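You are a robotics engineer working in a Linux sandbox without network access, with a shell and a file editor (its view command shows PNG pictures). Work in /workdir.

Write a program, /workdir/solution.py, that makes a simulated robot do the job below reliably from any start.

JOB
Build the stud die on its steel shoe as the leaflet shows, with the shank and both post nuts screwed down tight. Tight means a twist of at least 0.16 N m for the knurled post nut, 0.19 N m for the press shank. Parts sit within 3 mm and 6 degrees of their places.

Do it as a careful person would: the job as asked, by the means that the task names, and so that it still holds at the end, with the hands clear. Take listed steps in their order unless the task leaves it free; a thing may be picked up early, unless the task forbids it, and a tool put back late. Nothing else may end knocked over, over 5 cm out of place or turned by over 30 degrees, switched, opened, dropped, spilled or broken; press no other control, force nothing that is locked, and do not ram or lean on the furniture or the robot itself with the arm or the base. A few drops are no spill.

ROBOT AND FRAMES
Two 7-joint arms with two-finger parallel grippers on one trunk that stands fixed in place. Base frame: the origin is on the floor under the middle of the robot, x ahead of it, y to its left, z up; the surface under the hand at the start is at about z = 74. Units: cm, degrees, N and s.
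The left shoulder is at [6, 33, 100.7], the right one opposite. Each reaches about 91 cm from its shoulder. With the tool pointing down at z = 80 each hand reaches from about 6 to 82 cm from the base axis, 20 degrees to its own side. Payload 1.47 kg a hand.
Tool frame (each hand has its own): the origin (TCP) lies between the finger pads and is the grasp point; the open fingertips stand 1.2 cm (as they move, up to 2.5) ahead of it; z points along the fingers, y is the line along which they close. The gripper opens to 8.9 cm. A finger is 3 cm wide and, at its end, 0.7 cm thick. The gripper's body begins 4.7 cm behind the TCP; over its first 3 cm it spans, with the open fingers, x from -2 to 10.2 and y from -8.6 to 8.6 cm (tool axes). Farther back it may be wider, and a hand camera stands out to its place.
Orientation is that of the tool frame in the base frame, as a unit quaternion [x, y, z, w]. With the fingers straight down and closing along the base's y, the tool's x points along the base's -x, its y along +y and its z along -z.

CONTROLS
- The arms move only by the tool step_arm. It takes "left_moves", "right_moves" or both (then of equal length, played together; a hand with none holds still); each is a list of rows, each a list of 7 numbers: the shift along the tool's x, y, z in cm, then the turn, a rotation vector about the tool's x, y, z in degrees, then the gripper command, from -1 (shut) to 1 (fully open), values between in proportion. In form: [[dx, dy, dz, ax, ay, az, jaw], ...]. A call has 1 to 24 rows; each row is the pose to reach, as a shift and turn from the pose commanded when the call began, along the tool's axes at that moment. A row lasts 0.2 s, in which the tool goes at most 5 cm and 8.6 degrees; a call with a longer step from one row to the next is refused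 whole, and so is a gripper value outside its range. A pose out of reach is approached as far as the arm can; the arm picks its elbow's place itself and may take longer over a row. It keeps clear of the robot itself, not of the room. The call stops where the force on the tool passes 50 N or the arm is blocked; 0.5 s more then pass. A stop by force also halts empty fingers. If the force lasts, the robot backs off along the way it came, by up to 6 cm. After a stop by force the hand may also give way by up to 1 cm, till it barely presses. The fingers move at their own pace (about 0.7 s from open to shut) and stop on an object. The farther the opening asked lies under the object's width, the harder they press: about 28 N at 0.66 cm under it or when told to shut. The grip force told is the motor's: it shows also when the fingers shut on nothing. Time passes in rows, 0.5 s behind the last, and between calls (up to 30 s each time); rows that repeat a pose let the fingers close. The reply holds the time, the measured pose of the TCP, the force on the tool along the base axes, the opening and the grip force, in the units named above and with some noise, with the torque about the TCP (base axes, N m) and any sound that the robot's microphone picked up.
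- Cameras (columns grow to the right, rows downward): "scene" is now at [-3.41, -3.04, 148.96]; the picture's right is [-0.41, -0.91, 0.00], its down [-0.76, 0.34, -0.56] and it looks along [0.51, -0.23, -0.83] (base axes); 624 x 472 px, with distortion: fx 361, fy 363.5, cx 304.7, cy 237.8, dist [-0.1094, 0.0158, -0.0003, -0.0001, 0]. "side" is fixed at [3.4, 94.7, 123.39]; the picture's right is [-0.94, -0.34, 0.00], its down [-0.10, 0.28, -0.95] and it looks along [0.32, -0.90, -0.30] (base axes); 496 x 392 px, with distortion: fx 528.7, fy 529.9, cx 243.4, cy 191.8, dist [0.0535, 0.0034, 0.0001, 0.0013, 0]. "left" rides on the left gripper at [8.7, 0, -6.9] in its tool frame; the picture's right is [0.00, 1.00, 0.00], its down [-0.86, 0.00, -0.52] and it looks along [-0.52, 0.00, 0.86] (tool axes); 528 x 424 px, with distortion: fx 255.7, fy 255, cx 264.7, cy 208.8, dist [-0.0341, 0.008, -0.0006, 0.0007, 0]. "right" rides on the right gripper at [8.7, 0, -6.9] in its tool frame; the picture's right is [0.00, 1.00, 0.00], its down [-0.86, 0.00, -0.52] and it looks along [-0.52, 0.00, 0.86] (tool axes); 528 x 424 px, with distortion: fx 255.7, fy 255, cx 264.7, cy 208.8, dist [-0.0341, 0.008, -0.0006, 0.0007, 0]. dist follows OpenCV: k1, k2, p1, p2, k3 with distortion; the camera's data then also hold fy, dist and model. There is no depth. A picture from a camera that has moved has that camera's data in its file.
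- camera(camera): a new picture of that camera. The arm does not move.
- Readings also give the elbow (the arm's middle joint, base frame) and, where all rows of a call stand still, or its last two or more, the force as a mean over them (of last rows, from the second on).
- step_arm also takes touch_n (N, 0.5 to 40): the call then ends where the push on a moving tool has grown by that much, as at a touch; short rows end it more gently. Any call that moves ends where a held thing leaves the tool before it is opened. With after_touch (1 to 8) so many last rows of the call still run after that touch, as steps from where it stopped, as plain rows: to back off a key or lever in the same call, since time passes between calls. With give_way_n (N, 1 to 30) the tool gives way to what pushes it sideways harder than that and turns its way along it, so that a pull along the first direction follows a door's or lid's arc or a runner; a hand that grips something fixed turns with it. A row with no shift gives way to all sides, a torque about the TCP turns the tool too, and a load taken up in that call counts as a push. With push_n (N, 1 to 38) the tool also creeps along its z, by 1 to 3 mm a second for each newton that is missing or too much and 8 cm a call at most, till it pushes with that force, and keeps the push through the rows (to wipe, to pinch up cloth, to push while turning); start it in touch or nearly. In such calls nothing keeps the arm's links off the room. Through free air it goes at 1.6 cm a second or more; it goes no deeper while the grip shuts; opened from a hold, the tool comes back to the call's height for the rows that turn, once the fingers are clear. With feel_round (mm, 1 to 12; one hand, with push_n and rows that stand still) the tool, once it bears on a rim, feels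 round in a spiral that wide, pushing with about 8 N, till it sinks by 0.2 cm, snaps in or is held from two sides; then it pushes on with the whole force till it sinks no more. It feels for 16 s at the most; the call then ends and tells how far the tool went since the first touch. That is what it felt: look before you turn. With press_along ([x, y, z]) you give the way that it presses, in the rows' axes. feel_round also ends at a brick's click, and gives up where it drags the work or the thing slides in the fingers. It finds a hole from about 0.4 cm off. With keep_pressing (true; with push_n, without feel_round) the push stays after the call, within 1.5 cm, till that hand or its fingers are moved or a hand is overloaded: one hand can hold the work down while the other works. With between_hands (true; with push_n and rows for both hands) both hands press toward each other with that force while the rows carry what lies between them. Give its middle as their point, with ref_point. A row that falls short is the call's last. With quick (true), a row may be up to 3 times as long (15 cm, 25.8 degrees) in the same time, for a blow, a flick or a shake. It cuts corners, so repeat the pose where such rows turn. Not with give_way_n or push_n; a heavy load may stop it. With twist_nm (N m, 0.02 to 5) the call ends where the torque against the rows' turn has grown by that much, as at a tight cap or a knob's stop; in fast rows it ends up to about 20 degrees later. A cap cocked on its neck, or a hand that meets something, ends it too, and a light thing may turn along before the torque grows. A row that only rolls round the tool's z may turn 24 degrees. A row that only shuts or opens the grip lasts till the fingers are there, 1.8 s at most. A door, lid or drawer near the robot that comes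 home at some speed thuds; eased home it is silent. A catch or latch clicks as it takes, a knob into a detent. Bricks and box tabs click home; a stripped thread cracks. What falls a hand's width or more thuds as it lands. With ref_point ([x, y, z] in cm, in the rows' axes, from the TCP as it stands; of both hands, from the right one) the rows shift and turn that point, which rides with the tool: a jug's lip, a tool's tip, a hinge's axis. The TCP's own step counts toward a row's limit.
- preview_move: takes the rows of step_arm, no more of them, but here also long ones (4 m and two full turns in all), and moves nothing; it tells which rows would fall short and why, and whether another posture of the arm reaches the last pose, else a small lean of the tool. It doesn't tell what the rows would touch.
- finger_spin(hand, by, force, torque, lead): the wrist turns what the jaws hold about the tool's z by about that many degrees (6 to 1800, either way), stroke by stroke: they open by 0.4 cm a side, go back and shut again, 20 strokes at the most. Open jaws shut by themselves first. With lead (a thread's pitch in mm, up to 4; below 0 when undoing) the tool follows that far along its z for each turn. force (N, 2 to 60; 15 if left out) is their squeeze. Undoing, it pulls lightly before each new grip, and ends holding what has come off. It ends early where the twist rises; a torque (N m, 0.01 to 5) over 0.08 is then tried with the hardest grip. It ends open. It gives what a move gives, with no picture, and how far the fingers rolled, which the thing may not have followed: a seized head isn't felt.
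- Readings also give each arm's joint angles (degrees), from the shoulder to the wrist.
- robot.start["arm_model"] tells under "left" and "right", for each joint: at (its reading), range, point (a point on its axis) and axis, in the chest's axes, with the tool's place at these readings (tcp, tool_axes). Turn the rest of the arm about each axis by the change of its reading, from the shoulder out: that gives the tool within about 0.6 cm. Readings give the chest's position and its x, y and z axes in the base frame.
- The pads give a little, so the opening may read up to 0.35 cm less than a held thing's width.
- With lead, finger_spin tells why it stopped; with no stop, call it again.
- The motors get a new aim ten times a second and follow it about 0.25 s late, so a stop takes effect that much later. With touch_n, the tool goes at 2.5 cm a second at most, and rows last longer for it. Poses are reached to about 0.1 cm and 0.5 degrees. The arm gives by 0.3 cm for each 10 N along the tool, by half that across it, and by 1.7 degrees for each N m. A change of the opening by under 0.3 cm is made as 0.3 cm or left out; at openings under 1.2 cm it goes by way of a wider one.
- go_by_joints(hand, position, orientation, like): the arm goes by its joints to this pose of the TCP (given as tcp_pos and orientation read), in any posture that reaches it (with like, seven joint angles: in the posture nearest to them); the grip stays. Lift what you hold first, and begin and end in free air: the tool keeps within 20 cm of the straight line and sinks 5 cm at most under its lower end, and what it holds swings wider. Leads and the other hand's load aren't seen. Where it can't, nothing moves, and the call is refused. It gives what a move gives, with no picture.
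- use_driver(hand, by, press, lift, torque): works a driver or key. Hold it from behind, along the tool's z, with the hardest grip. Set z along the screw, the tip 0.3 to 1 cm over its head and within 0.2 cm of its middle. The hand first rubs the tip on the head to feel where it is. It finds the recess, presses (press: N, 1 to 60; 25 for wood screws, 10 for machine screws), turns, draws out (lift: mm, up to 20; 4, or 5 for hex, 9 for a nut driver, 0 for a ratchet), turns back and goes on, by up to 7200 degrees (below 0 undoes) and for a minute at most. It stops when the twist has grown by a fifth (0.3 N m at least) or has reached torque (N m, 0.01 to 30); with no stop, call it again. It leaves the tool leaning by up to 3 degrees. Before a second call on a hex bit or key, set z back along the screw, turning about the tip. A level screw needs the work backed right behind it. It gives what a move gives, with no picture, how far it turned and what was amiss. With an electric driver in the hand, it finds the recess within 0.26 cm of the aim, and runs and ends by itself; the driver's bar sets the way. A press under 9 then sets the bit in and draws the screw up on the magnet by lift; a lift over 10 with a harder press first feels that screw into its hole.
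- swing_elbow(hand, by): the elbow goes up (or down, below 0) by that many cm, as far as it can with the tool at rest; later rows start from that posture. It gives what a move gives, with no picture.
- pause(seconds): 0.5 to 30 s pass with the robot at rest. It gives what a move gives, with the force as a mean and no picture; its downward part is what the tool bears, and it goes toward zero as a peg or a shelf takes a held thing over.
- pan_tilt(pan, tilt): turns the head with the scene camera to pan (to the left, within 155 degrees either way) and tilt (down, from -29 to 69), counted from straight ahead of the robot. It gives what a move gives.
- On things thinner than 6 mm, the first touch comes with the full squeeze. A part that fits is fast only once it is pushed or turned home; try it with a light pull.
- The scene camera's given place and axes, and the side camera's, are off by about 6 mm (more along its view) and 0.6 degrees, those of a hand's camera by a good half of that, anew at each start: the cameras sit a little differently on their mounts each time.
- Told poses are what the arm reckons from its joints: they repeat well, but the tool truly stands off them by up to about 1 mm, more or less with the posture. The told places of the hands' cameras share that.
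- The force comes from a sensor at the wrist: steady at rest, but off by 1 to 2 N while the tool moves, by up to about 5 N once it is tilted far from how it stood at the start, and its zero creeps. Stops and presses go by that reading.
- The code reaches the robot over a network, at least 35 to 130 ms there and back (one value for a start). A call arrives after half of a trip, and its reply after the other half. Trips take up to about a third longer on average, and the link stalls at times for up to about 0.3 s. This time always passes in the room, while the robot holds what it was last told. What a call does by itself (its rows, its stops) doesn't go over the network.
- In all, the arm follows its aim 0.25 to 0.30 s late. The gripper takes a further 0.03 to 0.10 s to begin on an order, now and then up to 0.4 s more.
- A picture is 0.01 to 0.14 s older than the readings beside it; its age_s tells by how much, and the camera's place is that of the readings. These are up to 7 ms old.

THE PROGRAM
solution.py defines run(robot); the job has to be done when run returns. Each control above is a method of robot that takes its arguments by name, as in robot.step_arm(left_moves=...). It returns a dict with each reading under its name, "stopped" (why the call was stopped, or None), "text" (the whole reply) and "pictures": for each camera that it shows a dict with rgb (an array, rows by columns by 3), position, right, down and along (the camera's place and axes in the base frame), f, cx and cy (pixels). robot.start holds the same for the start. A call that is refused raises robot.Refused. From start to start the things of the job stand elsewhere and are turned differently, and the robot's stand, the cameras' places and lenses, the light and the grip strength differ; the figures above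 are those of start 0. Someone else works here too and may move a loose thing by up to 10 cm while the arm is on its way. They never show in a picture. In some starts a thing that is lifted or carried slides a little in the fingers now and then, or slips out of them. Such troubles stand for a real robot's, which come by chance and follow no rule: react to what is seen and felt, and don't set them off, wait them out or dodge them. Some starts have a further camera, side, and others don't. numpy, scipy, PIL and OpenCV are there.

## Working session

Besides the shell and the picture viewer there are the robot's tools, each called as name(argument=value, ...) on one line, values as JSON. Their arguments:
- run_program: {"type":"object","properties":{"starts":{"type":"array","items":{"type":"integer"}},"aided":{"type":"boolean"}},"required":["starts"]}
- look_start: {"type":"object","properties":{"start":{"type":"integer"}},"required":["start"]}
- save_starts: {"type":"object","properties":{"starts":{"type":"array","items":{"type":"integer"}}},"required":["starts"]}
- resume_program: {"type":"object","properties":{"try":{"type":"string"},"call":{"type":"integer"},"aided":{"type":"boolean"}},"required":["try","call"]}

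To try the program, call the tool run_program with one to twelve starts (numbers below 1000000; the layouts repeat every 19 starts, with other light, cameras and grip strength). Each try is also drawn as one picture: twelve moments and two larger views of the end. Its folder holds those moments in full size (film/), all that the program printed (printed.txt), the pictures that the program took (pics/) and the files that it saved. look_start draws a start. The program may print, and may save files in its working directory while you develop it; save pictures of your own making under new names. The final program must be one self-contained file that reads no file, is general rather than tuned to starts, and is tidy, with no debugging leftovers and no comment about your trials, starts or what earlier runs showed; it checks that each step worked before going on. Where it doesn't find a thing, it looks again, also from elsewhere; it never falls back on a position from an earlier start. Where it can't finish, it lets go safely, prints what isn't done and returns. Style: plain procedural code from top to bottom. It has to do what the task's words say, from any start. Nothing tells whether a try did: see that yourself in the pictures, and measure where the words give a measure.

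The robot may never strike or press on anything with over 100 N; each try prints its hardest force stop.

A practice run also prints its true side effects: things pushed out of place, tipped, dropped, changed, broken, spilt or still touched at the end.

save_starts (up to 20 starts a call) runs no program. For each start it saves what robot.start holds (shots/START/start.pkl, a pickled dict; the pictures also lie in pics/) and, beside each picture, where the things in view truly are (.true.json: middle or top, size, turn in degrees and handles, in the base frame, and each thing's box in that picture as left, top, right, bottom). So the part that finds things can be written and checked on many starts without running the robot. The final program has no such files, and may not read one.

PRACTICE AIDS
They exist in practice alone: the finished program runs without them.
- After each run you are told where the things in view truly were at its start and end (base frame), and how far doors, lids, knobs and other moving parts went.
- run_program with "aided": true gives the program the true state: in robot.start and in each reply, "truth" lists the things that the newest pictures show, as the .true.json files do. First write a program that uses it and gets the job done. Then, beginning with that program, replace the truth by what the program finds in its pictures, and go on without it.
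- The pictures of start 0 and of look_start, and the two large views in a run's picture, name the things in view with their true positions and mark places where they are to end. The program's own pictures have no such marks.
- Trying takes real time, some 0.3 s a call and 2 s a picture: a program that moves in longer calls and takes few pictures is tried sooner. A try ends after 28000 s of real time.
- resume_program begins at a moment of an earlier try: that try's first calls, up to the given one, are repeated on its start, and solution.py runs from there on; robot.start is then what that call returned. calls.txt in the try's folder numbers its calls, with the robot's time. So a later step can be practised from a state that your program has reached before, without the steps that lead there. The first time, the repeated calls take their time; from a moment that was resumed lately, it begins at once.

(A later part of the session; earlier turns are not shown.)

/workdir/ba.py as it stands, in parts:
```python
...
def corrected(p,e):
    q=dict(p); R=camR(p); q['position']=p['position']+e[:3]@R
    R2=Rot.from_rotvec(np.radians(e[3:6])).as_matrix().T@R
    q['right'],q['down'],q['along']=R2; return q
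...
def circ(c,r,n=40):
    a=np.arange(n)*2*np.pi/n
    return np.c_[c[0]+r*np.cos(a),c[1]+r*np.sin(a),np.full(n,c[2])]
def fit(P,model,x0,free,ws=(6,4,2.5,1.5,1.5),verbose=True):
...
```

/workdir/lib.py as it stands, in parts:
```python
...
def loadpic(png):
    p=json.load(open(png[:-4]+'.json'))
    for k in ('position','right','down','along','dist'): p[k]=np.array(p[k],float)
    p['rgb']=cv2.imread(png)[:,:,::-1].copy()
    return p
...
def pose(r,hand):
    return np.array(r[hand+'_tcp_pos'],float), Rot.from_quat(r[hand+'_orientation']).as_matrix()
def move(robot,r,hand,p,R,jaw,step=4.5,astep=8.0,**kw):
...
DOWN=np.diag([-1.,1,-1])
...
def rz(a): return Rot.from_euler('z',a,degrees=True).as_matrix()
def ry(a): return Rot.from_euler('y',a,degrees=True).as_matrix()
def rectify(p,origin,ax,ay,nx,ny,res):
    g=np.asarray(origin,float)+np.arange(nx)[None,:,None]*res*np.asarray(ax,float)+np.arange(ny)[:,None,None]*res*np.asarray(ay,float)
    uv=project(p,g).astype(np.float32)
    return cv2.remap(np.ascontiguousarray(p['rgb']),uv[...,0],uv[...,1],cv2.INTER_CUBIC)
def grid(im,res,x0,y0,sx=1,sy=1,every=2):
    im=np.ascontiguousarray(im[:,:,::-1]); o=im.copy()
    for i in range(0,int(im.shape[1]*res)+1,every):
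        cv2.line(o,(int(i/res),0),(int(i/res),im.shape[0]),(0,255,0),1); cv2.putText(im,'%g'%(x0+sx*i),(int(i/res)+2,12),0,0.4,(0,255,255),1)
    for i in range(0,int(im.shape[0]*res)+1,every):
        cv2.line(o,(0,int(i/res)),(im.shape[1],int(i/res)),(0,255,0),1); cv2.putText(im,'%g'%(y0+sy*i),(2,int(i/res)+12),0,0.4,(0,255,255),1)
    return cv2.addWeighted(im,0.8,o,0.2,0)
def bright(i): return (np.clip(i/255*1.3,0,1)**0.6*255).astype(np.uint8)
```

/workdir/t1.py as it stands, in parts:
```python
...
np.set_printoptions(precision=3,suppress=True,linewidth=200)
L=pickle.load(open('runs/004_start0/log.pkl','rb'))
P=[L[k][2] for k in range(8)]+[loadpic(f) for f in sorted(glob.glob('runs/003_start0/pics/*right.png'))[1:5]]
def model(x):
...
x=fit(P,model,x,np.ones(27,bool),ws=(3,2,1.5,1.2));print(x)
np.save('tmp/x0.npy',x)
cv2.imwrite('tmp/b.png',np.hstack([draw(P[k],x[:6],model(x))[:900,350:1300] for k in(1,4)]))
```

View /workdir/tmp/a.png

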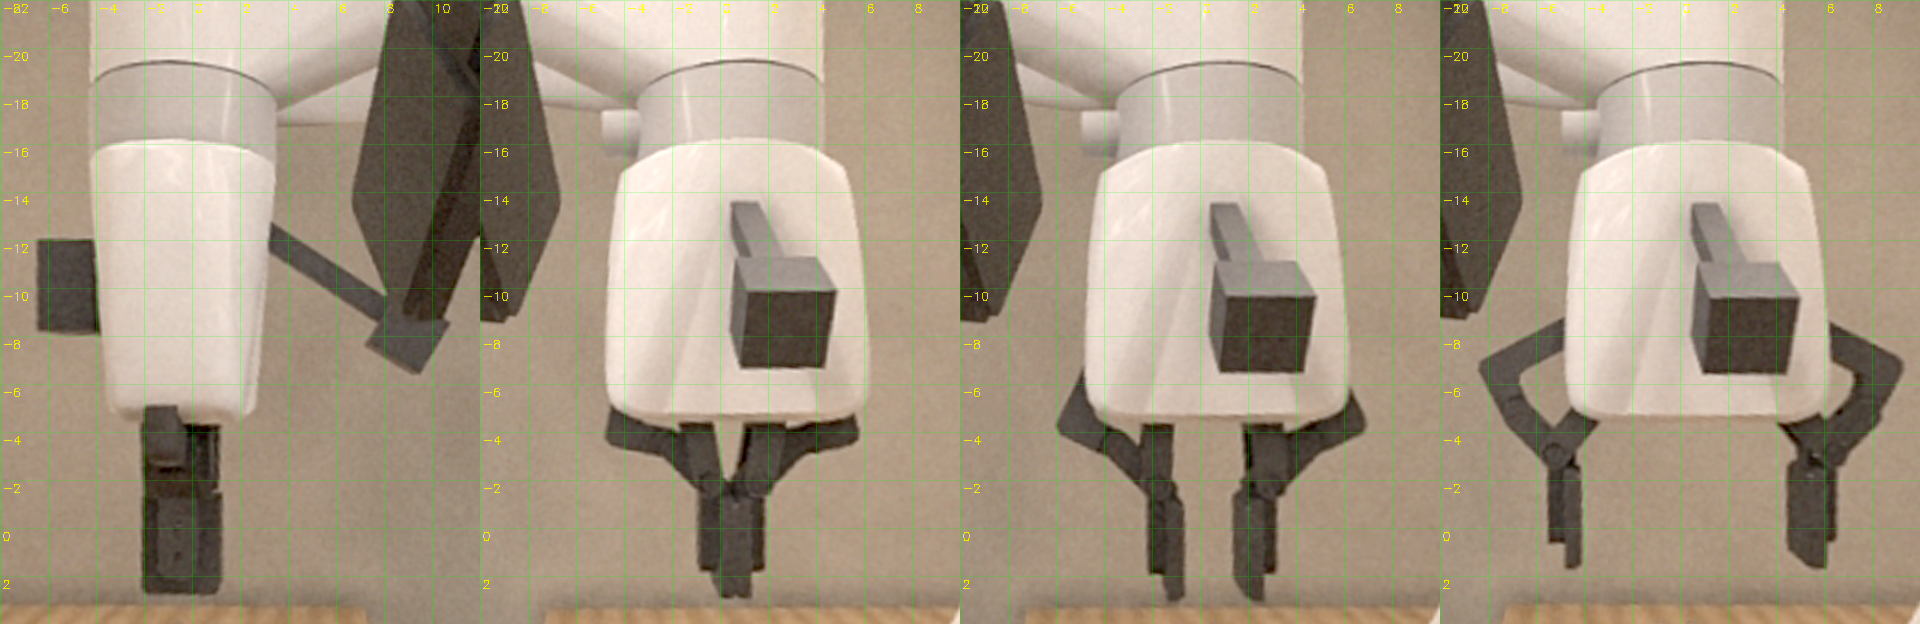

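View /workdir/tmp/b.png

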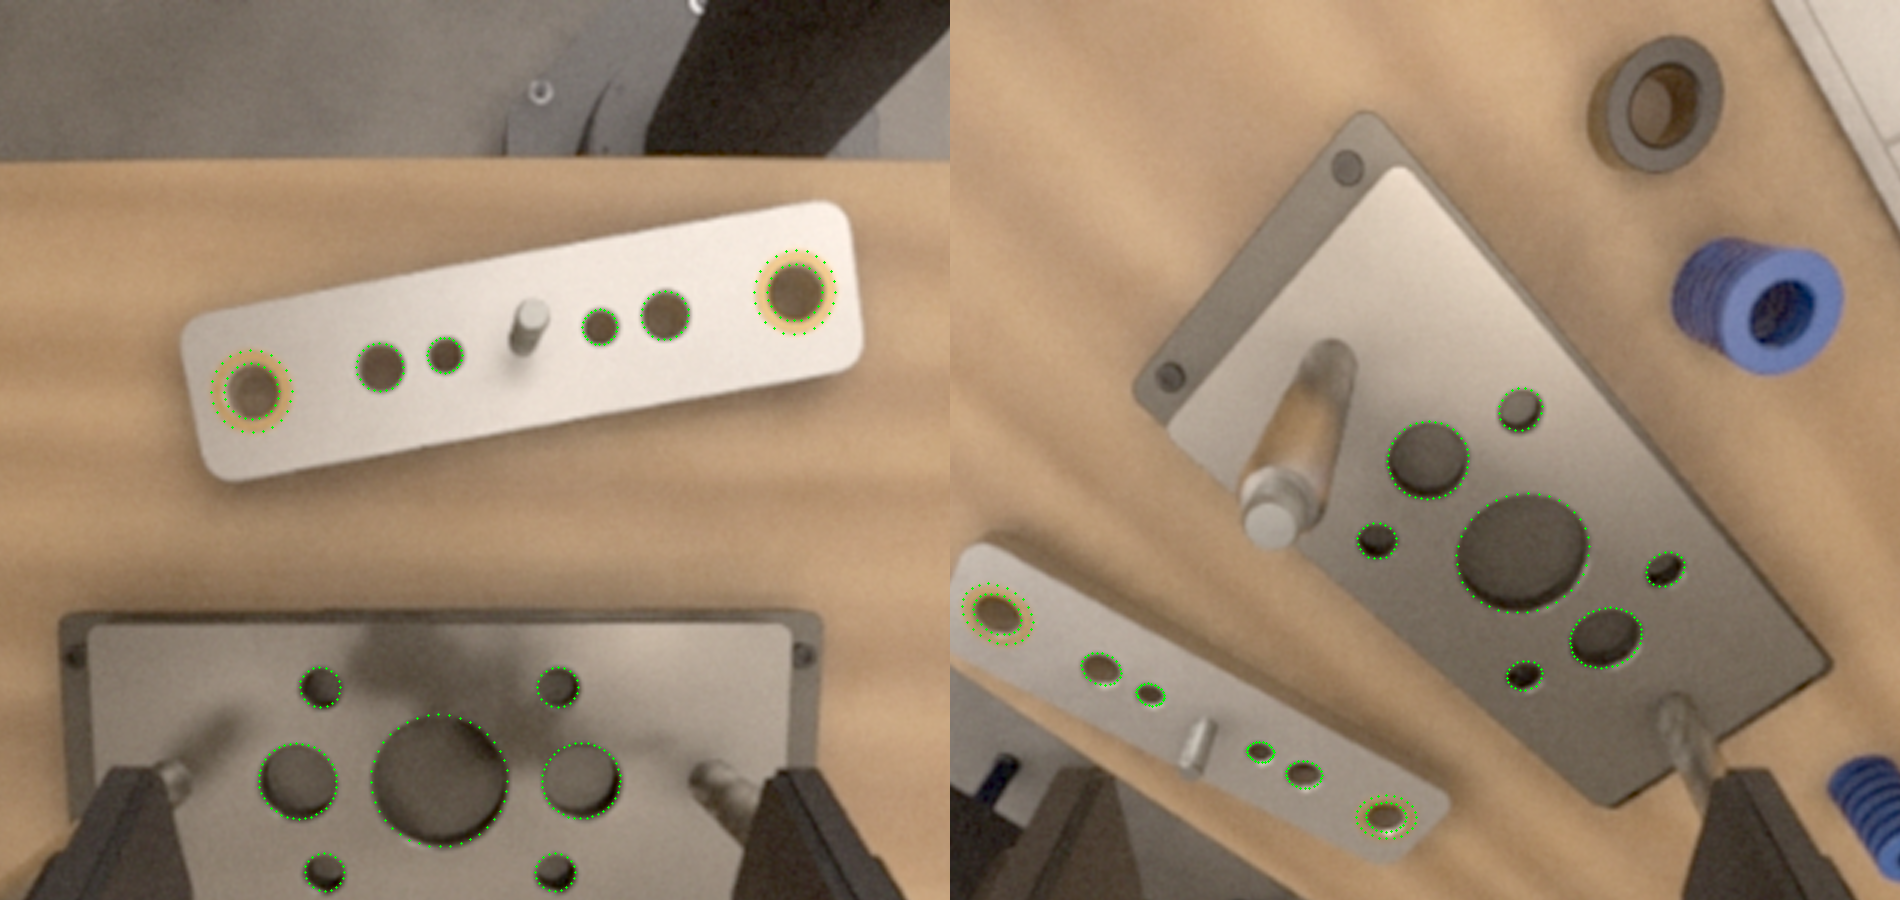

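```bash
cd /workdir; cat > t2.py <<'E'
from ba import *
import glob
np.set_printoptions(precision=3,suppress=True,linewidth=200)
L=pickle.load(open('runs/004_start0/log.pkl','rb'))
Q=[loadpic(f) for f in sorted(glob.glob('runs/003_start0/pics/*right.png'))[1:]]
P=[L[k][2] for k in range(8)]
e=np.load('tmp/x0.npy')[:6]
def ring(name,views,c,z,rs,freez=False):
    def model(x): return [circ([x[6],x[7],x[8]],r,40) for r in x[9:]]
    x=np.r_[e,c,z,rs]; f=np.zeros(len(x),bool); f[6:8]=True
    x=fit(views,model,x,f,ws=(5,3),verbose=False); f[9:]=True; f[8]=freez
    x=fit(views,model,x,f,ws=(2,1.5,1.5),verbose=False); print(name,x[6:])
ring('anvil',[Q[4]],(34.2,-7.3),76.6,(1.15,.55))
ring('anvil2',[Q[5]],(40.4,15.2),76.6,(1.15,.55))
ring('pilot',[Q[4],Q[8]],(36.5,-.9),77.2,(1.85,))
ring('collar',[Q[5]],(36.4,9.3),76.5,(1.45,.9))
ring('spring',[Q[13]],(53.3,-50.2),78.5,(1.55,.9))
ring('nut',[Q[10],Q[9],Q[1],Q[0]],(33.9,-49.2),75.2,(1.4,.55),True)
ring('punch',[Q[6]],(56,3),79.2,(1.1,))
ring('dowel',[Q[6]],(56,-1),78.5,(.8,))
def model(x):
    R=rz(x[9]); c=x[6:9]; return [circ(c+R@[s*x[10],0,0],r,24) for s,r in((-1,x[11]),(0,x[12]),(1,x[11]))]
x=np.r_[e,37.9,-61.1,75,-116,2.5,.55,.55]; f=np.zeros(13,bool); f[[6,7,9]]=True
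x=fit([Q[10]],model,x,f,ws=(5,3)); f[10:]=True; x=fit([Q[10]],model,x,f,ws=(2,1.5)); print('keeper',x[6:])
def side(p,c,z0,z1,hw,res):
    p=corrected(p,e); d=np.array([c[0],c[1],0])-p['position']*[1,1,0]; d/=np.linalg.norm(d); ax=np.cross(d,[0,0,1])
    im=rectify(p,np.array([c[0],c[1],z1])-ax*hw,ax,[0,0,-1],int(2*hw/res),int((z1-z0)/res),res)
    return grid(bright(im),res,-hw,z1,1,-1,1)
A=np.hstack([side(Q[9],(50.05,-21.2),74,90,2,1/40),side(P[5],(49.95,-38.8),74,90,2,1/40),side(P[3],(49.95,-38.8),74,90,2,1/40),side(Q[8],(50.05,-21.2),74,90,2,1/40)])
def top(p,c,z,hx,hy,res,a=0):
    R=rz(a); im=rectify(corrected(p,e),np.array([c[0],c[1],z])-R[:,0]*hx-R[:,1]*hy,R[:,1],R[:,0],int(2*hy/res),int(2*hx/res),res)
    return grid(bright(im),res,-hy,-hx,1,1,1)
B=np.vstack([top(Q[0],(50,-30),76.25,6,13,1/30),top(Q[2],(35.9,-27.21),75.22,4,13,1/30,9.69)]); B=np.vstack([B,np.zeros((40,B.shape[1],3),np.uint8)])
C=np.vstack([top(Q[6],(54,1),76.,5,10,1/24),top(Q[12],(61.6,-62.7),75.1,4,4,1/50)[:,:400].repeat(1,0)[:,:400] if False else np.hstack([top(Q[12],(61.6,-62.7),75.1,4,4,1/50),np.zeros((400,80,3),np.uint8)])])
cv2.imwrite('tmp/a.png',np.hstack([A,B,C]))
E
python3 t2.py
```

```text
anvil [34.166 -7.144 76.6    1.11   0.619]
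anvil2 [40.378 15.253 76.6    1.098  0.607]
pilot [36.519 -0.786 77.2    1.839]
collar [36.357  9.447 76.5    1.485  0.945]
spring [ 53.263 -50.13   78.5     1.57    0.844]
nut [ 33.856 -49.115  75.292   1.36    0.481]
punch [55.838  3.045 79.2    1.069]
dowel [55.811 -0.889 78.5    0.8  ]
med [0.22]
med [0.11]
keeper [  37.841  -60.963   75.    -116.051    2.484    0.537    0.54 ]
```

View /workdir/tmp/a.png

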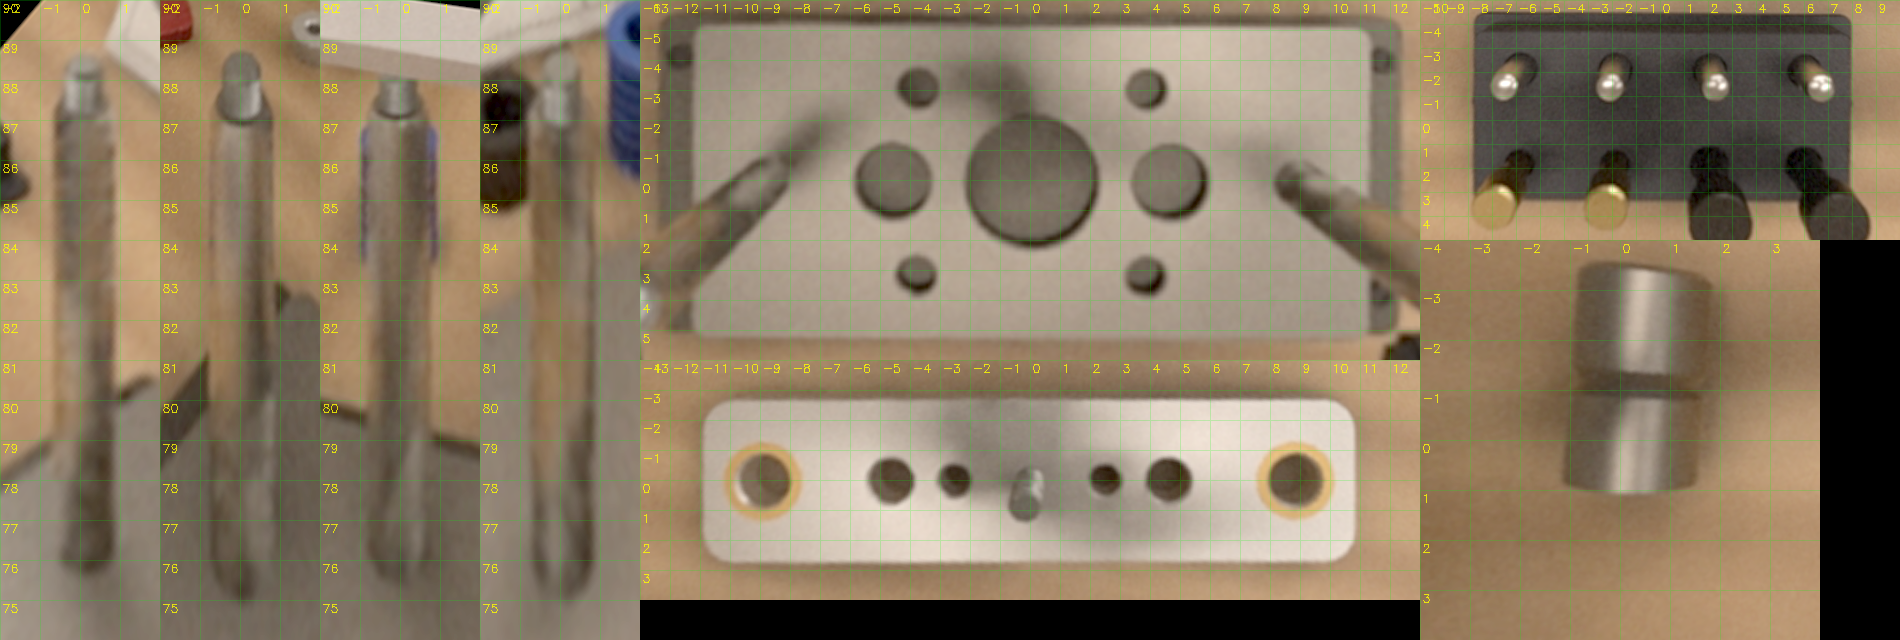

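```bash
cd /workdir
cat > solution.py <<'E'
import sys; sys.path.insert(0,'/workdir')
from lib import *
def run(robot):
    r=robot.start
    def st(t): print(t,r['stopped'],r['time'],r['right_tcp_pos'],r['right_joint angles'],r['right_elbow'])
    r=move(robot,r,'left',[35,35,110],rz(-40)@DOWN,1)
    r=move(robot,r,'right',[45,-30,100],rz(-120)@DOWN,1); st('a')
    r=robot.swing_elbow(hand='right',by=20); st('up'); print(r['text'][:200])
    r=move(robot,r,'right',[45,-30,100],rz(-210)@DOWN,1); st('spin')
    r=move(robot,r,'right',[45,-30,100],rz(-300)@DOWN,1); st('spin')
    r=move(robot,r,'right',[45,-30,100],rz(-180)@DOWN,1); st('spin')
    r=move(robot,r,'right',[45,5,95],rz(-180)@DOWN,1); st('left')
    r=move(robot,r,'right',[45,5,85],rz(-180)@DOWN,1); st('left')
    r=move(robot,r,'right',[45,5,95],rz(-180)@DOWN,1); st('left')
    r=move(robot,r,'right',[45,-30,100],rz(-180)@DOWN,1); st('back')
    r=move(robot,r,'right',[35,-45,90],rz(-180)@DOWN,1); st('near')
    r=move(robot,r,'right',[29,-42,82],rz(-180)@DOWN,1); st('near')
    p0,R0=pose(r,'right')
    q=robot.preview_move(right_moves=[[*map(float,R0.T@[-k,0,0]),0,0,0,1] for k in range(1,12)]); print(q)
    r=move(robot,r,'right',[24,-40,80],rz(-180)@DOWN,1); st('near')
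    r=move(robot,r,'right',[45,-55,95],rz(-180)@DOWN,1); st('far')
    p0,R0=pose(r,'right')
    q=robot.preview_move(right_moves=[[*map(float,R0.T@[15+2*k,-15,-15]),0,0,0,1] for k in range(1,8)]); print(q)
    r=move(robot,r,'right',[45,-30,100],rz(-180)@DOWN,1); st('back')
    r=robot.go_by_joints(hand='right',position=[45,-30,100],orientation=r['right_orientation'],like=[5,-10,0,125,0,65,0]); st('gbj'); print(r['text'][:300])
    r=move(robot,r,'right',[45,-30,100],rz(-90)@DOWN,1); st('spin')
    r=move(robot,r,'right',[45,5,95],rz(-90)@DOWN,1); st('left')
    r=move(robot,r,'right',[45,-30,100],rz(-90)@DOWN,1); st('back')
E
```

```text
(no output)
```

run_program(starts=[0])

```text
start 0: the program ran to its end; ended at 44 s after 21 calls; force stops 0; side effects: none; picture: runs/005_start0/film.png
truly, at the start (base frame, cm): bronze pilot middle [36.5, -0.9, 75.6], turned 69.0 degrees; nest pin middle [52.0, 7.0, 76.0], turned -90.0 degrees; nest pin middle [52.0, 3.0, 76.0], turned -90.0 degrees; nest pin middle [52.0, -1.0, 76.0], turned -90.0 degrees; nest pin middle [52.0, -5.0, 76.0], turned -90.0 degrees; punch plate middle [35.9, -27.3, 76.1], turned -80.0 degrees; keeper plate middle [37.9, -61.1, 74.5], turned -116.0 degrees; anvil middle [34.2, -7.3, 75.3], turned 154.0 degrees; stop collar middle [60.8, -22.7, 75.3], turned -19.0 degrees; die spring middle [53.3, -50.2, 76.2], turned -16.0 degrees; punch middle [56.0, 7.0, 76.7], turned -90.0 degrees; headed dowel middle [56.0, -1.0, 76.4], turned -90.0 degrees; anvil middle [40.4, 15.2, 75.3], turned 163.0 degrees; stop collar middle [36.4, 9.3, 75.3], turned -175.0 degrees; die spring middle [59.8, -28.4, 76.2], turned -134.0 degrees; punch middle [56.0, 3.0, 76.7], turned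 -90.0 degrees
truly, at the end (base frame, cm): bronze pilot middle [36.5, -0.9, 75.6], turned 69.0 degrees; nest pin middle [52.0, 7.0, 76.0], turned -90.0 degrees; nest pin middle [52.0, 3.0, 76.0], turned -90.0 degrees; nest pin middle [52.0, -1.0, 76.0], turned -90.0 degrees; nest pin middle [52.0, -5.0, 76.0], turned -90.0 degrees; punch plate middle [35.9, -27.3, 76.1], turned -80.0 degrees; keeper plate middle [37.9, -61.1, 74.5], turned -116.0 degrees; anvil middle [34.2, -7.3, 75.3], turned 154.0 degrees; stop collar middle [60.8, -22.7, 75.3], turned -19.0 degrees; die spring middle [53.3, -50.2, 76.2], turned -16.0 degrees; punch middle [56.0, 7.0, 76.7], turned -90.0 degrees; headed dowel middle [56.0, -1.0, 76.4], turned -90.0 degrees; anvil middle [40.4, 15.2, 75.3], turned 163.0 degrees; stop collar middle [36.4, 9.3, 75.3], turned -175.0 degrees; die spring middle [59.8, -28.4, 76.2], turned -134.0 degrees; punch middle [56.0, 3.0, 76.7], turned -90.0 degrees
 130.18]
spin None 12.8 [45.01, -30.01, 100.01] [10.6, -16.3, -5.4, 128.2, -2.0, 68.1, 125.9] [2.91, -34.09, 130.29]
spin None 16.3 [45.02, -29.98, 100.03] [26.4, -17.2, -19.9, 127.9, -6.0, 68.6, 9.4] [3.3, -36.39, 130.21]
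left None 18.5 [45.12, 5.01, 94.97] [42.1, 15.2, 2.3, 100.6, -0.6, 64.3, 44.6] [15.3, -24.32, 127.62]
left None 19.7 [44.98, 4.98, 85.03] [42.0, 21.5, 2.5, 109.0, -1.3, 49.2, 45.2] [17.51, -22.4, 125.99]
left None 20.9 [45.01, 4.98, 94.91] [41.5, 15.0, 3.0, 101.0, -0.7, 64.0, 44.6] [15.3, -24.41, 127.6]
back None 24.1 [44.87, -29.86, 100.27] [26.1, -17.5, -19.1, 127.9, -6.3, 69.0, 10.4] [3.08, -36.31, 130.09]
near None 25.6 [35.06, -45.05, 89.81] [11.3, -30.4, -33.3, 152.9, -19.5, 54.8, -6.9] [-4.31, -38.0, 128.2]
near None 27.6 [29.01, -42.16, 82.05] [5.7, -34.2, -33.7, 170.4, -27.8, 42.8, -1.6] [-6.49, -37.2, 127.4]
{'stopped': None, 'text': 'every row is in reach', 'every row is in reach': '', 'pictures': {}}
near None 28.6 [23.96, -39.96, 79.97] [3.1, -50.6, -40.9, 181.3, -41.9, 49.4, 4.2] [-13.89, -37.51, 122.29]
far None 31.4 [45.0, -55.09, 94.88] [36.1, -6.2, -64.0, 122.9, -6.4, 60.4, -24.7] [8.12, -37.29, 130.09]
{'stopped': None, 'text': 'right hand would fall short: row 5, 6, 7 (row 5: the arm is stretched; short by 2.0 cm and 0.0 degrees; no clear posture reaches the last pose from here; it does with the tool turned by [0.0, -30.0, 0.0] degrees about the base axes)', 'right hand would fall short': 'row 5, 6, 7 (row 5: the arm is stretched; short by 2.0 cm and 0.0 degrees; no clear posture reaches the last pose from here; it does with the tool turned by [0.0, -30.0, 0.0] degrees about the base axes)', 'pictures': {}}
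back None 34.0 [45.08, -30.01, 100.02] [40.9, -19.7, -32.3, 128.1, -11.3, 68.8, 14.2] [3.51, -38.81, 129.78]
gbj None 35.6 [45.04, -30.06, 99.99] [4.5, -16.5, -0.2, 128.6, 0.0, 67.6, 4.4] [2.71, -33.3, 130.3]
time: 35.6
left_tcp_pos: [35.04, 35.0, 110.0]
left_orientation: [0.343, 0.939, 0.001, -0.001]
left_ft_force: [0.0, 0.1, 0.0]
left_wrist_torque: [0.0, 0.0, 0.01]
left_grip_width: 8.88
left_grip_force: 0.0
left_joint angles: [80.1, -64.6, -39.9, 122.6, -38.4, 110.8, -175.3]
left_elbow: [5.11, 58.01, 1
spin None 39.4 [44.99, -29.93, 100.0] [15.6, -16.6, -10.0, 128.2, -3.2, 68.1, -82.6] [2.99, -34.81, 130.3]
left None 41.5 [44.83, 5.06, 94.89] [33.8, 15.3, 12.0, 100.9, -3.8, 64.3, -43.1] [15.99, -24.99, 127.6]
back None 43.7 [44.98, -30.12, 99.88] [13.2, -16.5, -8.2, 128.5, -2.3, 67.7, -84.0] [2.9, -34.5, 130.29]
```

```bash
cd /workdir; cat runs/005_start0/printed.txt | cut -c1-900
```

```text
a None 5.7 [45.02, -30.03, 100.0] [49.3, -21.5, -39.5, 127.7, -14.3, 69.9, -43.1] [4.0, -40.5, 129.41]
up None 6.8 [45.01, -30.03, 99.99] [35.3, -18.5, -27.7, 128.0, -9.0, 68.8, -47.9] [3.37, -37.81, 130.0]
time: 6.8
left_tcp_pos: [35.04, 35.0, 110.0]
left_orientation: [0.343, 0.939, 0.001, -0.001]
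left_ft_force: [0.1, 0.0, 0.1]
left_wrist_torque: [0.01, 0.03, 0.0]
left_grip_width: 8.88
left_grip_force: 
spin None 9.8 [44.99, -29.96, 100.01] [20.9, -17.0, -14.8, 128.3, -4.6, 68.0, 38.5] [2.99, -35.61, 130.18]
spin None 12.8 [45.01, -30.01, 100.01] [10.6, -16.3, -5.4, 128.2, -2.0, 68.1, 125.9] [2.91, -34.09, 130.29]
spin None 16.3 [45.02, -29.98, 100.03] [26.4, -17.2, -19.9, 127.9, -6.0, 68.6, 9.4] [3.3, -36.39, 130.21]
left None 18.5 [45.12, 5.01, 94.97] [42.1, 15.2, 2.3, 100.6, -0.6, 64.3, 44.6] [15.3, -24.32, 127.62]
left None 19.7 [44.98, 4.98, 85.03] [42.0, 21.5, 2.5, 109.0, -1.3, 49.2, 45.2] [17.51, -22.4, 125.99]
left None 20.9 [45.01, 4.98, 94.91] [41.5, 15.0, 3.0, 101.0, -0.7, 64.0, 44.6] [15.3, -24.41, 127.6]
back None 24.1 [44.87, -29.86, 100.27] [26.1, -17.5, -19.1, 127.9, -6.3, 69.0, 10.4] [3.08, -36.31, 130.09]
near None 25.6 [35.06, -45.05, 89.81] [11.3, -30.4, -33.3, 152.9, -19.5, 54.8, -6.9] [-4.31, -38.0, 128.2]
near None 27.6 [29.01, -42.16, 82.05] [5.7, -34.2, -33.7, 170.4, -27.8, 42.8, -1.6] [-6.49, -37.2, 127.4]
{'stopped': None, 'text': 'every row is in reach', 'every row is in reach': '', 'pictures': {}}
near None 28.6 [23.96, -39.96, 79.97] [3.1, -50.6, -40.9, 181.3, -41.9, 49.4, 4.2] [-13.89, -37.51, 122.29]
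far None 31.4 [45.0, -55.09, 94.88] [36.1, -6.2, -64.0, 122.9, -6.4, 60.4, -24.7] [8.12, -37.29, 130.09]
{'stopped': None, 'text': 'right hand would fall short: row 5, 6, 7 (row 5: the arm is stretched; short by 2.0 cm and 0.0 degrees; no clear posture reaches the last pose from here; it does with the tool turned by [0.0, -30.0, 0.0] degrees about the base axes)', 'right hand would fall short': 'row 5, 6, 7 (row 5: the arm is stretched; short by 2.0 cm and 0.0 degrees; no clear posture reaches the last pose from here; it does with the tool turned by [0.0, -30.0, 0.0] degrees about the base axes)', 'pictures': {}}
back None 34.0 [45.08, -30.01, 100.02] [40.9, -19.7, -32.3, 128.1, -11.3, 68.8, 14.2] [3.51, -38.81, 129.78]
gbj None 35.6 [45.04, -30.06, 99.99] [4.5, -16.5, -0.2, 128.6, 0.0, 67.6, 4.4] [2.71, -33.3, 130.3]
time: 35.6
left_tcp_pos: [35.04, 35.0, 110.0]
left_orientation: [0.343, 0.939, 0.001, -0.001]
left_ft_force: [0.0, 0.1, 0.0]
left_wrist_torque: [0.0, 0.0, 0.01]
left_grip_width: 8.88
left_grip_force: 0.0
left_joint angles: [80.1, -64.6, -39.9, 122.6, -38.4, 110.8, -175.3]
left_elbow: [5.11, 58.01, 1
spin None 39.4 [44.99, -29.93, 100.0] [15.6, -16.6, -10.0, 128.2, -3.2, 68.1, -82.6] [2.99, -34.81, 130.3]
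left None 41.5 [44.83, 5.06, 94.89] [33.8, 15.3, 12.0, 100.9, -3.8, 64.3, -43.1] [15.99, -24.99, 127.6]
back None 43.7 [44.98, -30.12, 99.88] [13.2, -16.5, -8.2, 128.5, -2.3, 67.7, -84.0] [2.9, -34.5, 130.29]
```

```bash
cd /workdir; cat >> lib.py <<'E'
SH={'right':np.array([6,-33,100.7]),'left':np.array([6,33,100.7])}
def azim(hand,p): return np.degrees(np.arctan2(p[1]-SH[hand][1],p[0]-SH[hand][0]))
def wrap(a): return (a+180)%360-180
def yawtilt(R): 
    yaw=np.degrees(np.arctan2(-R[0,1],R[1,1])); z=rz(-yaw)@R[:,2]; return yaw,np.degrees(np.arctan2(-z[0],-z[2]))
def travel(robot,r,hand,p,yaw,tilt,jaw,**kw):
    p=np.array(p,float); p0,R0=pose(r,hand); y0,t0=yawtilt(R0)
    j7=r[hand+'_joint angles'][6]*(1 if hand=='right' else -1)
    u0=j7+wrap(azim(hand,p0)-y0-180-j7); u1=wrap(azim(hand,p)-yaw-180)
    dy=(azim(hand,p)-u1)-(azim(hand,p0)-u0)
    n=int(max(1,np.ceil(np.linalg.norm(p-p0)/4.5),np.ceil(np.hypot(dy,tilt-t0)/8)))
    W=[(p0+(p-p0)*s,rz(y0+dy*s)@ry(t0+(tilt-t0)*s)@DOWN) for s in np.arange(1,n+1)/n]; W+=W[-1:]*2
    for i in range(0,len(W),20):
        rows=[[float(v) for v in (*(R0.T@(a-p0)),*Rot.from_matrix(R0.T@b).as_rotvec(degrees=True),jaw)] for a,b in W[i:i+20]]
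        r=robot.step_arm(**{hand+'_moves':rows},**kw); p0,R0=W[i:i+20][-1]
    return r
E
cat > solution.py <<'E'
import sys; sys.path.insert(0,'/workdir')
from lib import *
def run(robot):
    r=robot.start; log=[]
    pins=sorted([t['centre'] for t in r['truth']['things'] if t['name']=='nest pin'],key=lambda c:c[1]) if isinstance(r['truth'],dict) else sorted([t['centre'] for t in r['truth'] if t['name']=='nest pin'],key=lambda c:c[1])
    S=np.array(pins[0][:2])+[-2,-25]
    def snap(cam,tag):
        q=robot.camera(camera=cam); p=q['pictures'][cam]; log.append((cam,tag,{k:v for k,v in r.items() if k not in('pictures','text','truth')},p))
    def go(hand,p,turn,tilt,jaw,tag):
        nonlocal r
        r=travel(robot,r,hand,p,azim(hand,p)-180-turn,tilt,jaw); r=robot.pause(seconds=0.6)
        if np.linalg.norm(r[hand+'_tcp_pos']-np.array(p))>0.3: print(hand,p,r[hand+'_tcp_pos'],r[hand+'_joint angles'])
        if tag: snap(hand,tag)
    r=robot.swing_elbow(hand='left',by=10); r=robot.swing_elbow(hand='right',by=10)
    go('left',[37,14,108],90,0,1,None)
    go('left',[40,10,106],0,0,1,'survey')
    go('left',[62,10,106],0,12,0.3,'survey')
    go('left',[64,30,106],0,12,-0.3,'survey')
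    go('left',[40,33,106],0,0,-0.8,'survey')
    go('left',[30,45,106],0,0,1,None)
    go('right',[40,-22,108],-90,0,1,None)
    go('right',[40,-10,106],0,0,1,'survey')
    go('right',[62,-12,106],0,12,.3,'survey')
    go('right',[66,-35,106],0,12,-.3,'survey')
    go('right',[60,-60,106],0,12,-.8,'survey')
    go('right',[40,-60,106],0,0,1,'survey')
    snap('scene','scene')
    go('right',[40,-35,106],0,0,1,'survey')
    go('right',[*S,100],135,0,1,None)
    for t in(135,45,-45,-135): go('right',[*S,93],t,0,1,'cal')
    for t in(-135,-45,45,135): go('right',[*S,100],t,0,1,'cal2')
    pickle.dump((S,log),open('log.pkl','wb'))
E
```

```text
(no output)
```

run_program(starts=[0,3,6,9,11,14], aided=true)

```text
start 0: the program ran to its end; ended at 86 s after 65 calls; force stops 0; side effects: none; picture: runs/006_start0/film.png
truly, at the start (base frame, cm): bronze pilot middle [36.5, -0.9, 75.6], turned 69.0 degrees; nest pin middle [52.0, 7.0, 76.0], turned -90.0 degrees; nest pin middle [52.0, 3.0, 76.0], turned -90.0 degrees; nest pin middle [52.0, -1.0, 76.0], turned -90.0 degrees; nest pin middle [52.0, -5.0, 76.0], turned -90.0 degrees; punch plate middle [35.9, -27.3, 76.1], turned -80.0 degrees; keeper plate middle [37.9, -61.1, 74.5], turned -116.0 degrees; anvil middle [34.2, -7.3, 75.3], turned 154.0 degrees; stop collar middle [60.8, -22.7, 75.3], turned -19.0 degrees; die spring middle [53.3, -50.2, 76.2], turned -16.0 degrees; punch middle [56.0, 7.0, 76.7], turned -90.0 degrees; headed dowel middle [56.0, -1.0, 76.4], turned -90.0 degrees; anvil middle [40.4, 15.2, 75.3], turned 163.0 degrees; stop collar middle [36.4, 9.3, 75.3], turned -175.0 degrees; die spring middle [59.8, -28.4, 76.2], turned -134.0 degrees; punch middle [56.0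, 3.0, 76.7], turned -90.0 degrees
truly, at the end (base frame, cm): bronze pilot middle [36.5, -0.9, 75.6], turned 69.0 degrees; nest pin middle [52.0, 7.0, 76.0], turned -90.0 degrees; nest pin middle [52.0, 3.0, 76.0], turned -90.0 degrees; nest pin middle [52.0, -1.0, 76.0], turned -90.0 degrees; nest pin middle [52.0, -5.0, 76.0], turned -90.0 degrees; punch plate middle [35.9, -27.3, 76.1], turned -80.0 degrees; keeper plate middle [37.9, -61.1, 74.5], turned -116.0 degrees; anvil middle [34.2, -7.3, 75.3], turned 154.0 degrees; stop collar middle [60.8, -22.7, 75.3], turned -19.0 degrees; die spring middle [53.3, -50.2, 76.2], turned -16.0 degrees; punch middle [56.0, 7.0, 76.7], turned -90.0 degrees; headed dowel middle [56.0, -1.0, 76.4], turned -90.0 degrees; anvil middle [40.4, 15.2, 75.3], turned 163.0 degrees; stop collar middle [36.4, 9.3, 75.3], turned -175.0 degrees; die spring middle [59.8, -28.4, 76.2], turned -134.0 degrees; punch middle [56.0, 3.0, 76.7], turned -90.0 degrees

start 3: the program ran to its end; ended at 87 s after 65 calls; force stops 0; side effects: none; picture: runs/006_start3/film.png
truly, at the start (base frame, cm): bronze pilot middle [43.1, 22.7, 75.6], turned 148.0 degrees; nest pin middle [57.0, 17.0, 76.0], turned -90.0 degrees; nest pin middle [57.0, 13.0, 76.0], turned -90.0 degrees; nest pin middle [57.0, 9.0, 76.0], turned -90.0 degrees; nest pin middle [57.0, 5.0, 76.0], turned -90.0 degrees; punch plate middle [41.4, -10.6, 76.1], turned -78.0 degrees; keeper plate middle [44.9, -64.5, 74.5], turned -95.0 degrees; anvil middle [67.7, 22.0, 75.3], turned -156.0 degrees; stop collar middle [73.6, 12.4, 75.3], turned 71.0 degrees; die spring middle [44.9, -43.4, 76.2], turned 85.0 degrees; punch middle [61.0,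 17.0, 76.7], turned -90.0 degrees; headed dowel middle [61.0, 9.0, 76.4], turned -90.0 degrees; anvil middle [75.0, 4.6, 75.3], turned -11.0 degrees; stop collar middle [62.5, -10.4, 75.3], turned -42.0 degrees; die spring middle [38.9, -47.1, 76.2], turned 159.0 degrees; punch middle [61.0, 13.0, 76.7], turned -90.0 degrees
truly, at the end (base frame, cm): bronze pilot middle [43.1, 22.7, 75.6], turned 148.0 degrees; nest pin middle [57.0, 17.0, 76.0], turned -90.0 degrees; nest pin middle [57.0, 13.0, 76.0], turned -90.0 degrees; nest pin middle [57.0, 9.0, 76.0], turned -90.0 degrees; nest pin middle [57.0, 5.0, 76.0], turned -90.0 degrees; punch plate middle [41.4, -10.6, 76.1], turned -78.0 degrees; keeper plate middle [44.9, -64.5, 74.5], turned -95.0 degrees; anvil middle [67.7, 22.0, 75.3], turned -156.0 degrees; stop collar middle [73.6, 12.4, 75.3], turned 71.0 degrees; die spring middle [44.9, -43.4, 76.2], turned 85.0 degrees; punch middle [61.0, 17.0, 76.7], turned -90.0 degrees; headed dowel middle [61.0, 9.0, 76.4], turned -90.0 degrees; anvil middle [75.0, 4.6, 75.3], turned -11.0 degrees; stop collar middle [62.5, -10.4, 75.3], turned -42.0 degrees; die spring middle [38.9, -47.1, 76.2], turned 159.0 degrees; punch middle [61.0, 13.0, 76.7], turned -90.0 degrees

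start 6: the program ran to its end; ended at 91 s after 65 calls; force stops 0; side effects: none; picture: runs/006_start6/film.png
truly, at the start (base frame, cm): bronze pilot middle [64.1, -17.4, 75.6], turned 65.0 degrees; nest pin middle [57.0, 12.0, 76.0], turned -90.0 degrees; nest pin middle [57.0, 8.0, 76.0], turned -90.0 degrees; nest pin middle [57.0, 4.0, 76.0], turned -90.0 degrees; nest pin middle [57.0, 0.0, 76.0], turned -90.0 degrees; punch plate middle [43.4, -21.9, 76.1], turned -95.0 degrees; keeper plate middle [53.8, -62.7, 74.5], turned -158.0 degrees; anvil middle [55.2, -10.3, 75.3], turned 52.0 degrees; stop collar middle [45.8, 2.6, 75.3], turned -26.0 degrees; die spring middle [70.5, -48.9, 76.2], turned -168.0 degrees; punch middle [61.0, 12.0, 76.7], turned -90.0 degrees; headed dowel middle [61.0, 4.0, 76.4], turned -90.0 degrees; anvil middle [70.8, -11.1, 75.3], turned 99.0 degrees; stop collar middle [43.1, 12.1, 75.3], turned 146.0 degrees; die spring middle [66.3, -34.4, 76.2], turned -114.0 degrees; punch middle [61.0, 8.0, 76.7], turned -90.0 degrees
truly, at the end (base frame, cm): bronze pilot middle [64.1, -17.4, 75.6], turned 65.0 degrees; nest pin middle [57.0, 12.0, 76.0], turned -90.0 degrees; nest pin middle [57.0, 8.0, 76.0], turned -90.0 degrees; nest pin middle [57.0, 4.0, 76.0], turned -90.0 degrees; nest pin middle [57.0, 0.0, 76.0], turned -90.0 degrees; punch plate middle [43.4, -21.9, 76.1], turned -95.0 degrees; keeper plate middle [53.8, -62.7, 74.5], turned -158.0 degrees; anvil middle [55.2, -10.3, 75.3], turned 52.0 degrees; stop collar middle [45.8, 2.6, 75.3], turned -26.0 degrees; die spring middle [70.5, -48.9, 76.2], turned -168.0 degrees; punch middle [61.0, 12.0, 76.7], turned -90.0 degrees; headed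 dowel middle [61.0, 4.0, 76.4], turned -90.0 degrees; anvil middle [70.8, -11.1, 75.3], turned 99.0 degrees; stop collar middle [43.1, 12.1, 75.3], turned 146.0 degrees; die spring middle [66.3, -34.4, 76.2], turned -114.0 degrees; punch middle [61.0, 8.0, 76.7], turned -90.0 degrees

start 9: the program ran to its end; ended at 91 s after 65 calls; force stops 0; side effects: none; picture: runs/006_start9/film.png
truly, at the start (base frame, cm): bronze pilot middle [57.0, 21.3, 75.6], turned -50.0 degrees; nest pin middle [67.0, 27.0, 76.0], turned -90.0 degrees; nest pin middle [67.0, 23.0, 76.0], turned -90.0 degrees; nest pin middle [67.0, 19.0, 76.0], turned -90.0 degrees; nest pin middle [67.0, 15.0, 76.0], turned -90.0 degrees; punch plate middle [53.3, -12.4, 76.1], turned -104.0 degrees; keeper plate middle [61.5, -38.1, 74.5], turned 174.0 degrees; anvil middle [79.8, 11.8, 75.3], turned 109.0 degrees; stop collar middle [55.7, 7.6, 75.3], turned -38.0 degrees; die spring middle [86.3, -48.1, 76.2], turned 48.0 degrees; punch middle [71.0, 27.0, 76.7], turned -90.0 degrees; headed dowel middle [71.0, 19.0, 76.4], turned -90.0 degrees; anvil middle [63.4, 7.8, 75.3], turned -2.0 degrees; stop collar middle [69.1, 4.7, 75.3], turned 113.0 degrees; die spring middle [49.2, -36.3, 76.2], turned -130.0 degrees; punch middle [71.0, 23.0, 76.7], turned -90.0 degrees
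truly, at the end (base frame, cm): bronze pilot middle [57.0, 21.3, 75.6], turned -50.0 degrees; nest pin middle [67.0, 27.0, 76.0], turned -90.0 degrees; nest pin middle [67.0, 23.0, 76.0], turned -90.0 degrees; nest pin middle [67.0, 19.0, 76.0], turned -90.0 degrees; nest pin middle [67.0, 15.0, 76.0], turned -90.0 degrees; punch plate middle [53.3, -12.4, 76.1], turned -104.0 degrees; keeper plate middle [61.5, -38.1, 74.5], turned 174.0 degrees; anvil middle [79.8, 11.8, 75.3], turned 109.0 degrees; stop collar middle [55.7, 7.6, 75.3], turned -38.0 degrees; die spring middle [86.3, -48.1, 76.2], turned 48.0 degrees; punch middle [71.0, 27.0, 76.7], turned -90.0 degrees; headed dowel middle [71.0, 19.0, 76.4], turned -90.0 degrees; anvil middle [63.4, 7.8, 75.3], turned -2.0 degrees; stop collar middle [69.1, 4.7, 75.3], turned 113.0 degrees; die spring middle [49.2, -36.3, 76.2], turned -130.0 degrees; punch middle [71.0, 23.0, 76.7], turned -90.0 degrees

start 11: the program ran to its end; ended at 88 s after 65 calls; force stops 1, the hardest at 50 N; side effects: none; picture: runs/006_start11/film.png
truly, at the start (base frame, cm): bronze pilot middle [47.7, 2.5, 75.6], turned -153.0 degrees; nest pin middle [42.0, 32.0, 76.0], turned -90.0 degrees; nest pin middle [42.0, 28.0, 76.0], turned -90.0 degrees; nest pin middle [42.0, 24.0, 76.0], turned -90.0 degrees; nest pin middle [42.0, 20.0, 76.0], turned -90.0 degrees; punch plate middle [28.2, 0.3, 76.1], turned -98.0 degrees; keeper plate middle [44.8, -25.6, 74.5], turned 42.0 degrees; anvil middle [37.3, 18.5, 75.3], turned 61.0 degrees; stop collar middle [24.7, 15.6, 75.3], turned -112.0 degrees; die spring middle [50.1, -4.8, 76.2], turned -98.0 degrees; punch middle [46.0, 32.0, 76.7], turned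 -90.0 degrees; headed dowel middle [46.0, 24.0, 76.4], turned -90.0 degrees; anvil middle [53.5, 16.4, 75.3], turned -119.0 degrees; stop collar middle [27.2, 25.6, 75.3], turned 62.0 degrees; die spring middle [49.0, -9.9, 76.2], turned 177.0 degrees; punch middle [46.0, 28.0, 76.7], turned -90.0 degrees
truly, at the end (base frame, cm): bronze pilot middle [47.7, 2.5, 75.6], turned -153.0 degrees; nest pin middle [42.0, 32.0, 76.0], turned -90.0 degrees; nest pin middle [42.0, 28.0, 76.0], turned -90.0 degrees; nest pin middle [42.0, 24.0, 76.0], turned -90.0 degrees; nest pin middle [42.0, 20.0, 76.0], turned -90.0 degrees; punch plate middle [28.2, 0.3, 76.1], turned -98.0 degrees; keeper plate middle [44.8, -25.6, 74.5], turned 42.0 degrees; anvil middle [37.3, 18.5, 75.3], turned 61.0 degrees; stop collar middle [24.7, 15.6, 75.3], turned -112.0 degrees; die spring middle [50.1, -4.8, 76.2], turned -98.0 degrees; punch middle [46.0, 32.0, 76.7], turned -90.0 degrees; headed dowel middle [46.0, 24.0, 76.4], turned -90.0 degrees; anvil middle [53.5, 16.4, 75.3], turned -119.0 degrees; stop collar middle [27.2, 25.6, 75.3], turned 62.0 degrees; die spring middle [49.0, -9.9, 76.2], turned 177.0 degrees; punch middle [46.0, 28.0, 76.7], turned -90.0 degrees
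right [40, -60, 106] [50.86, -57.99, 106.19] [-17.5, 1.5, -10.6, 101.3, -2.6, 70.9, 3.5]

start 14: the program ran to its end; ended at 90 s after 65 calls; force stops 0; side effects: none; picture: runs/006_start14/film.png
truly, at the start (base frame, cm): bronze pilot middle [47.8, -13.0, 75.6], turned -120.0 degrees; nest pin middle [42.0, 12.0, 76.0], turned -90.0 degrees; nest pin middle [42.0, 8.0, 76.0], turned -90.0 degrees; nest pin middle [42.0, 4.0, 76.0], turned -90.0 degrees; nest pin middle [42.0, 0.0, 76.0], turned -90.0 degrees; punch plate middle [29.8, -21.8, 76.1], turned -102.0 degrees; keeper plate middle [51.6, -36.3, 74.5], turned -98.0 degrees; anvil middle [32.4, -2.7, 75.3], turned -114.0 degrees; stop collar middle [41.1, -9.1, 75.3], turned -110.0 degrees; die spring middle [57.6, -53.1, 76.2], turned 118.0 degrees; punch middle [46.0, 12.0, 76.7], turned -90.0 degrees; headed dowel middle [46.0, 4.0, 76.4], turned -90.0 degrees; anvil middle [39.0, 19.1, 75.3], turned -131.0 degrees; stop collar middle [28.8, 11.9, 75.3], turned 138.0 degrees; die spring middle [25.4, -49.1, 76.2], turned -113.0 degrees; punch middle [46.0, 8.0, 76.7], turned -90.0 degrees
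truly, at the end (base frame, cm): bronze pilot middle [47.8, -13.0, 75.6], turned -120.0 degrees; nest pin middle [42.0, 12.0, 76.0], turned -90.0 degrees; nest pin middle [42.0, 8.0, 76.0], turned -90.0 degrees; nest pin middle [42.0, 4.0, 76.0], turned -90.0 degrees; nest pin middle [42.0, 0.0, 76.0], turned -90.0 degrees; punch plate middle [29.8, -21.8, 76.1], turned -102.0 degrees; keeper plate middle [51.6, -36.3, 74.5], turned -98.0 degrees; anvil middle [32.4, -2.7, 75.3], turned -114.0 degrees; stop collar middle [41.1, -9.1, 75.3], turned -110.0 degrees; die spring middle [57.6, -53.1, 76.2], turned 118.0 degrees; punch middle [46.0, 12.0, 76.7], turned -90.0 degrees; headed dowel middle [46.0, 4.0, 76.4], turned -90.0 degrees; anvil middle [39.0, 19.1, 75.3], turned -131.0 degrees; stop collar middle [28.8, 11.9, 75.3], turned 138.0 degrees; die spring middle [25.4, -49.1, 76.2], turned -113.0 degrees; punch middle [46.0, 8.0, 76.7], turned -90.0 degrees
```

```bash
cd /workdir; ls runs
```

```text
002_start0
003_start0
004_start0
005_start0
006_start0
006_start11
006_start14
006_start3
006_start6
006_start9
```

```bash
cd /workdir; python3 - <<'E'
from lib import *
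S,L=pickle.load(open('runs/006_start11/log.pkl','rb'))
ims=[cv2.resize(L[k][3]['rgb'][:,:,::-1],(528,424)) for k in (0,1,2,4,5,6,7,8,9)]
cv2.imwrite('tmp/a.png',np.vstack([np.hstack(ims[:3]),np.hstack(ims[3:6]),np.hstack(ims[6:9])]))
E
```

```text
(no output)
```

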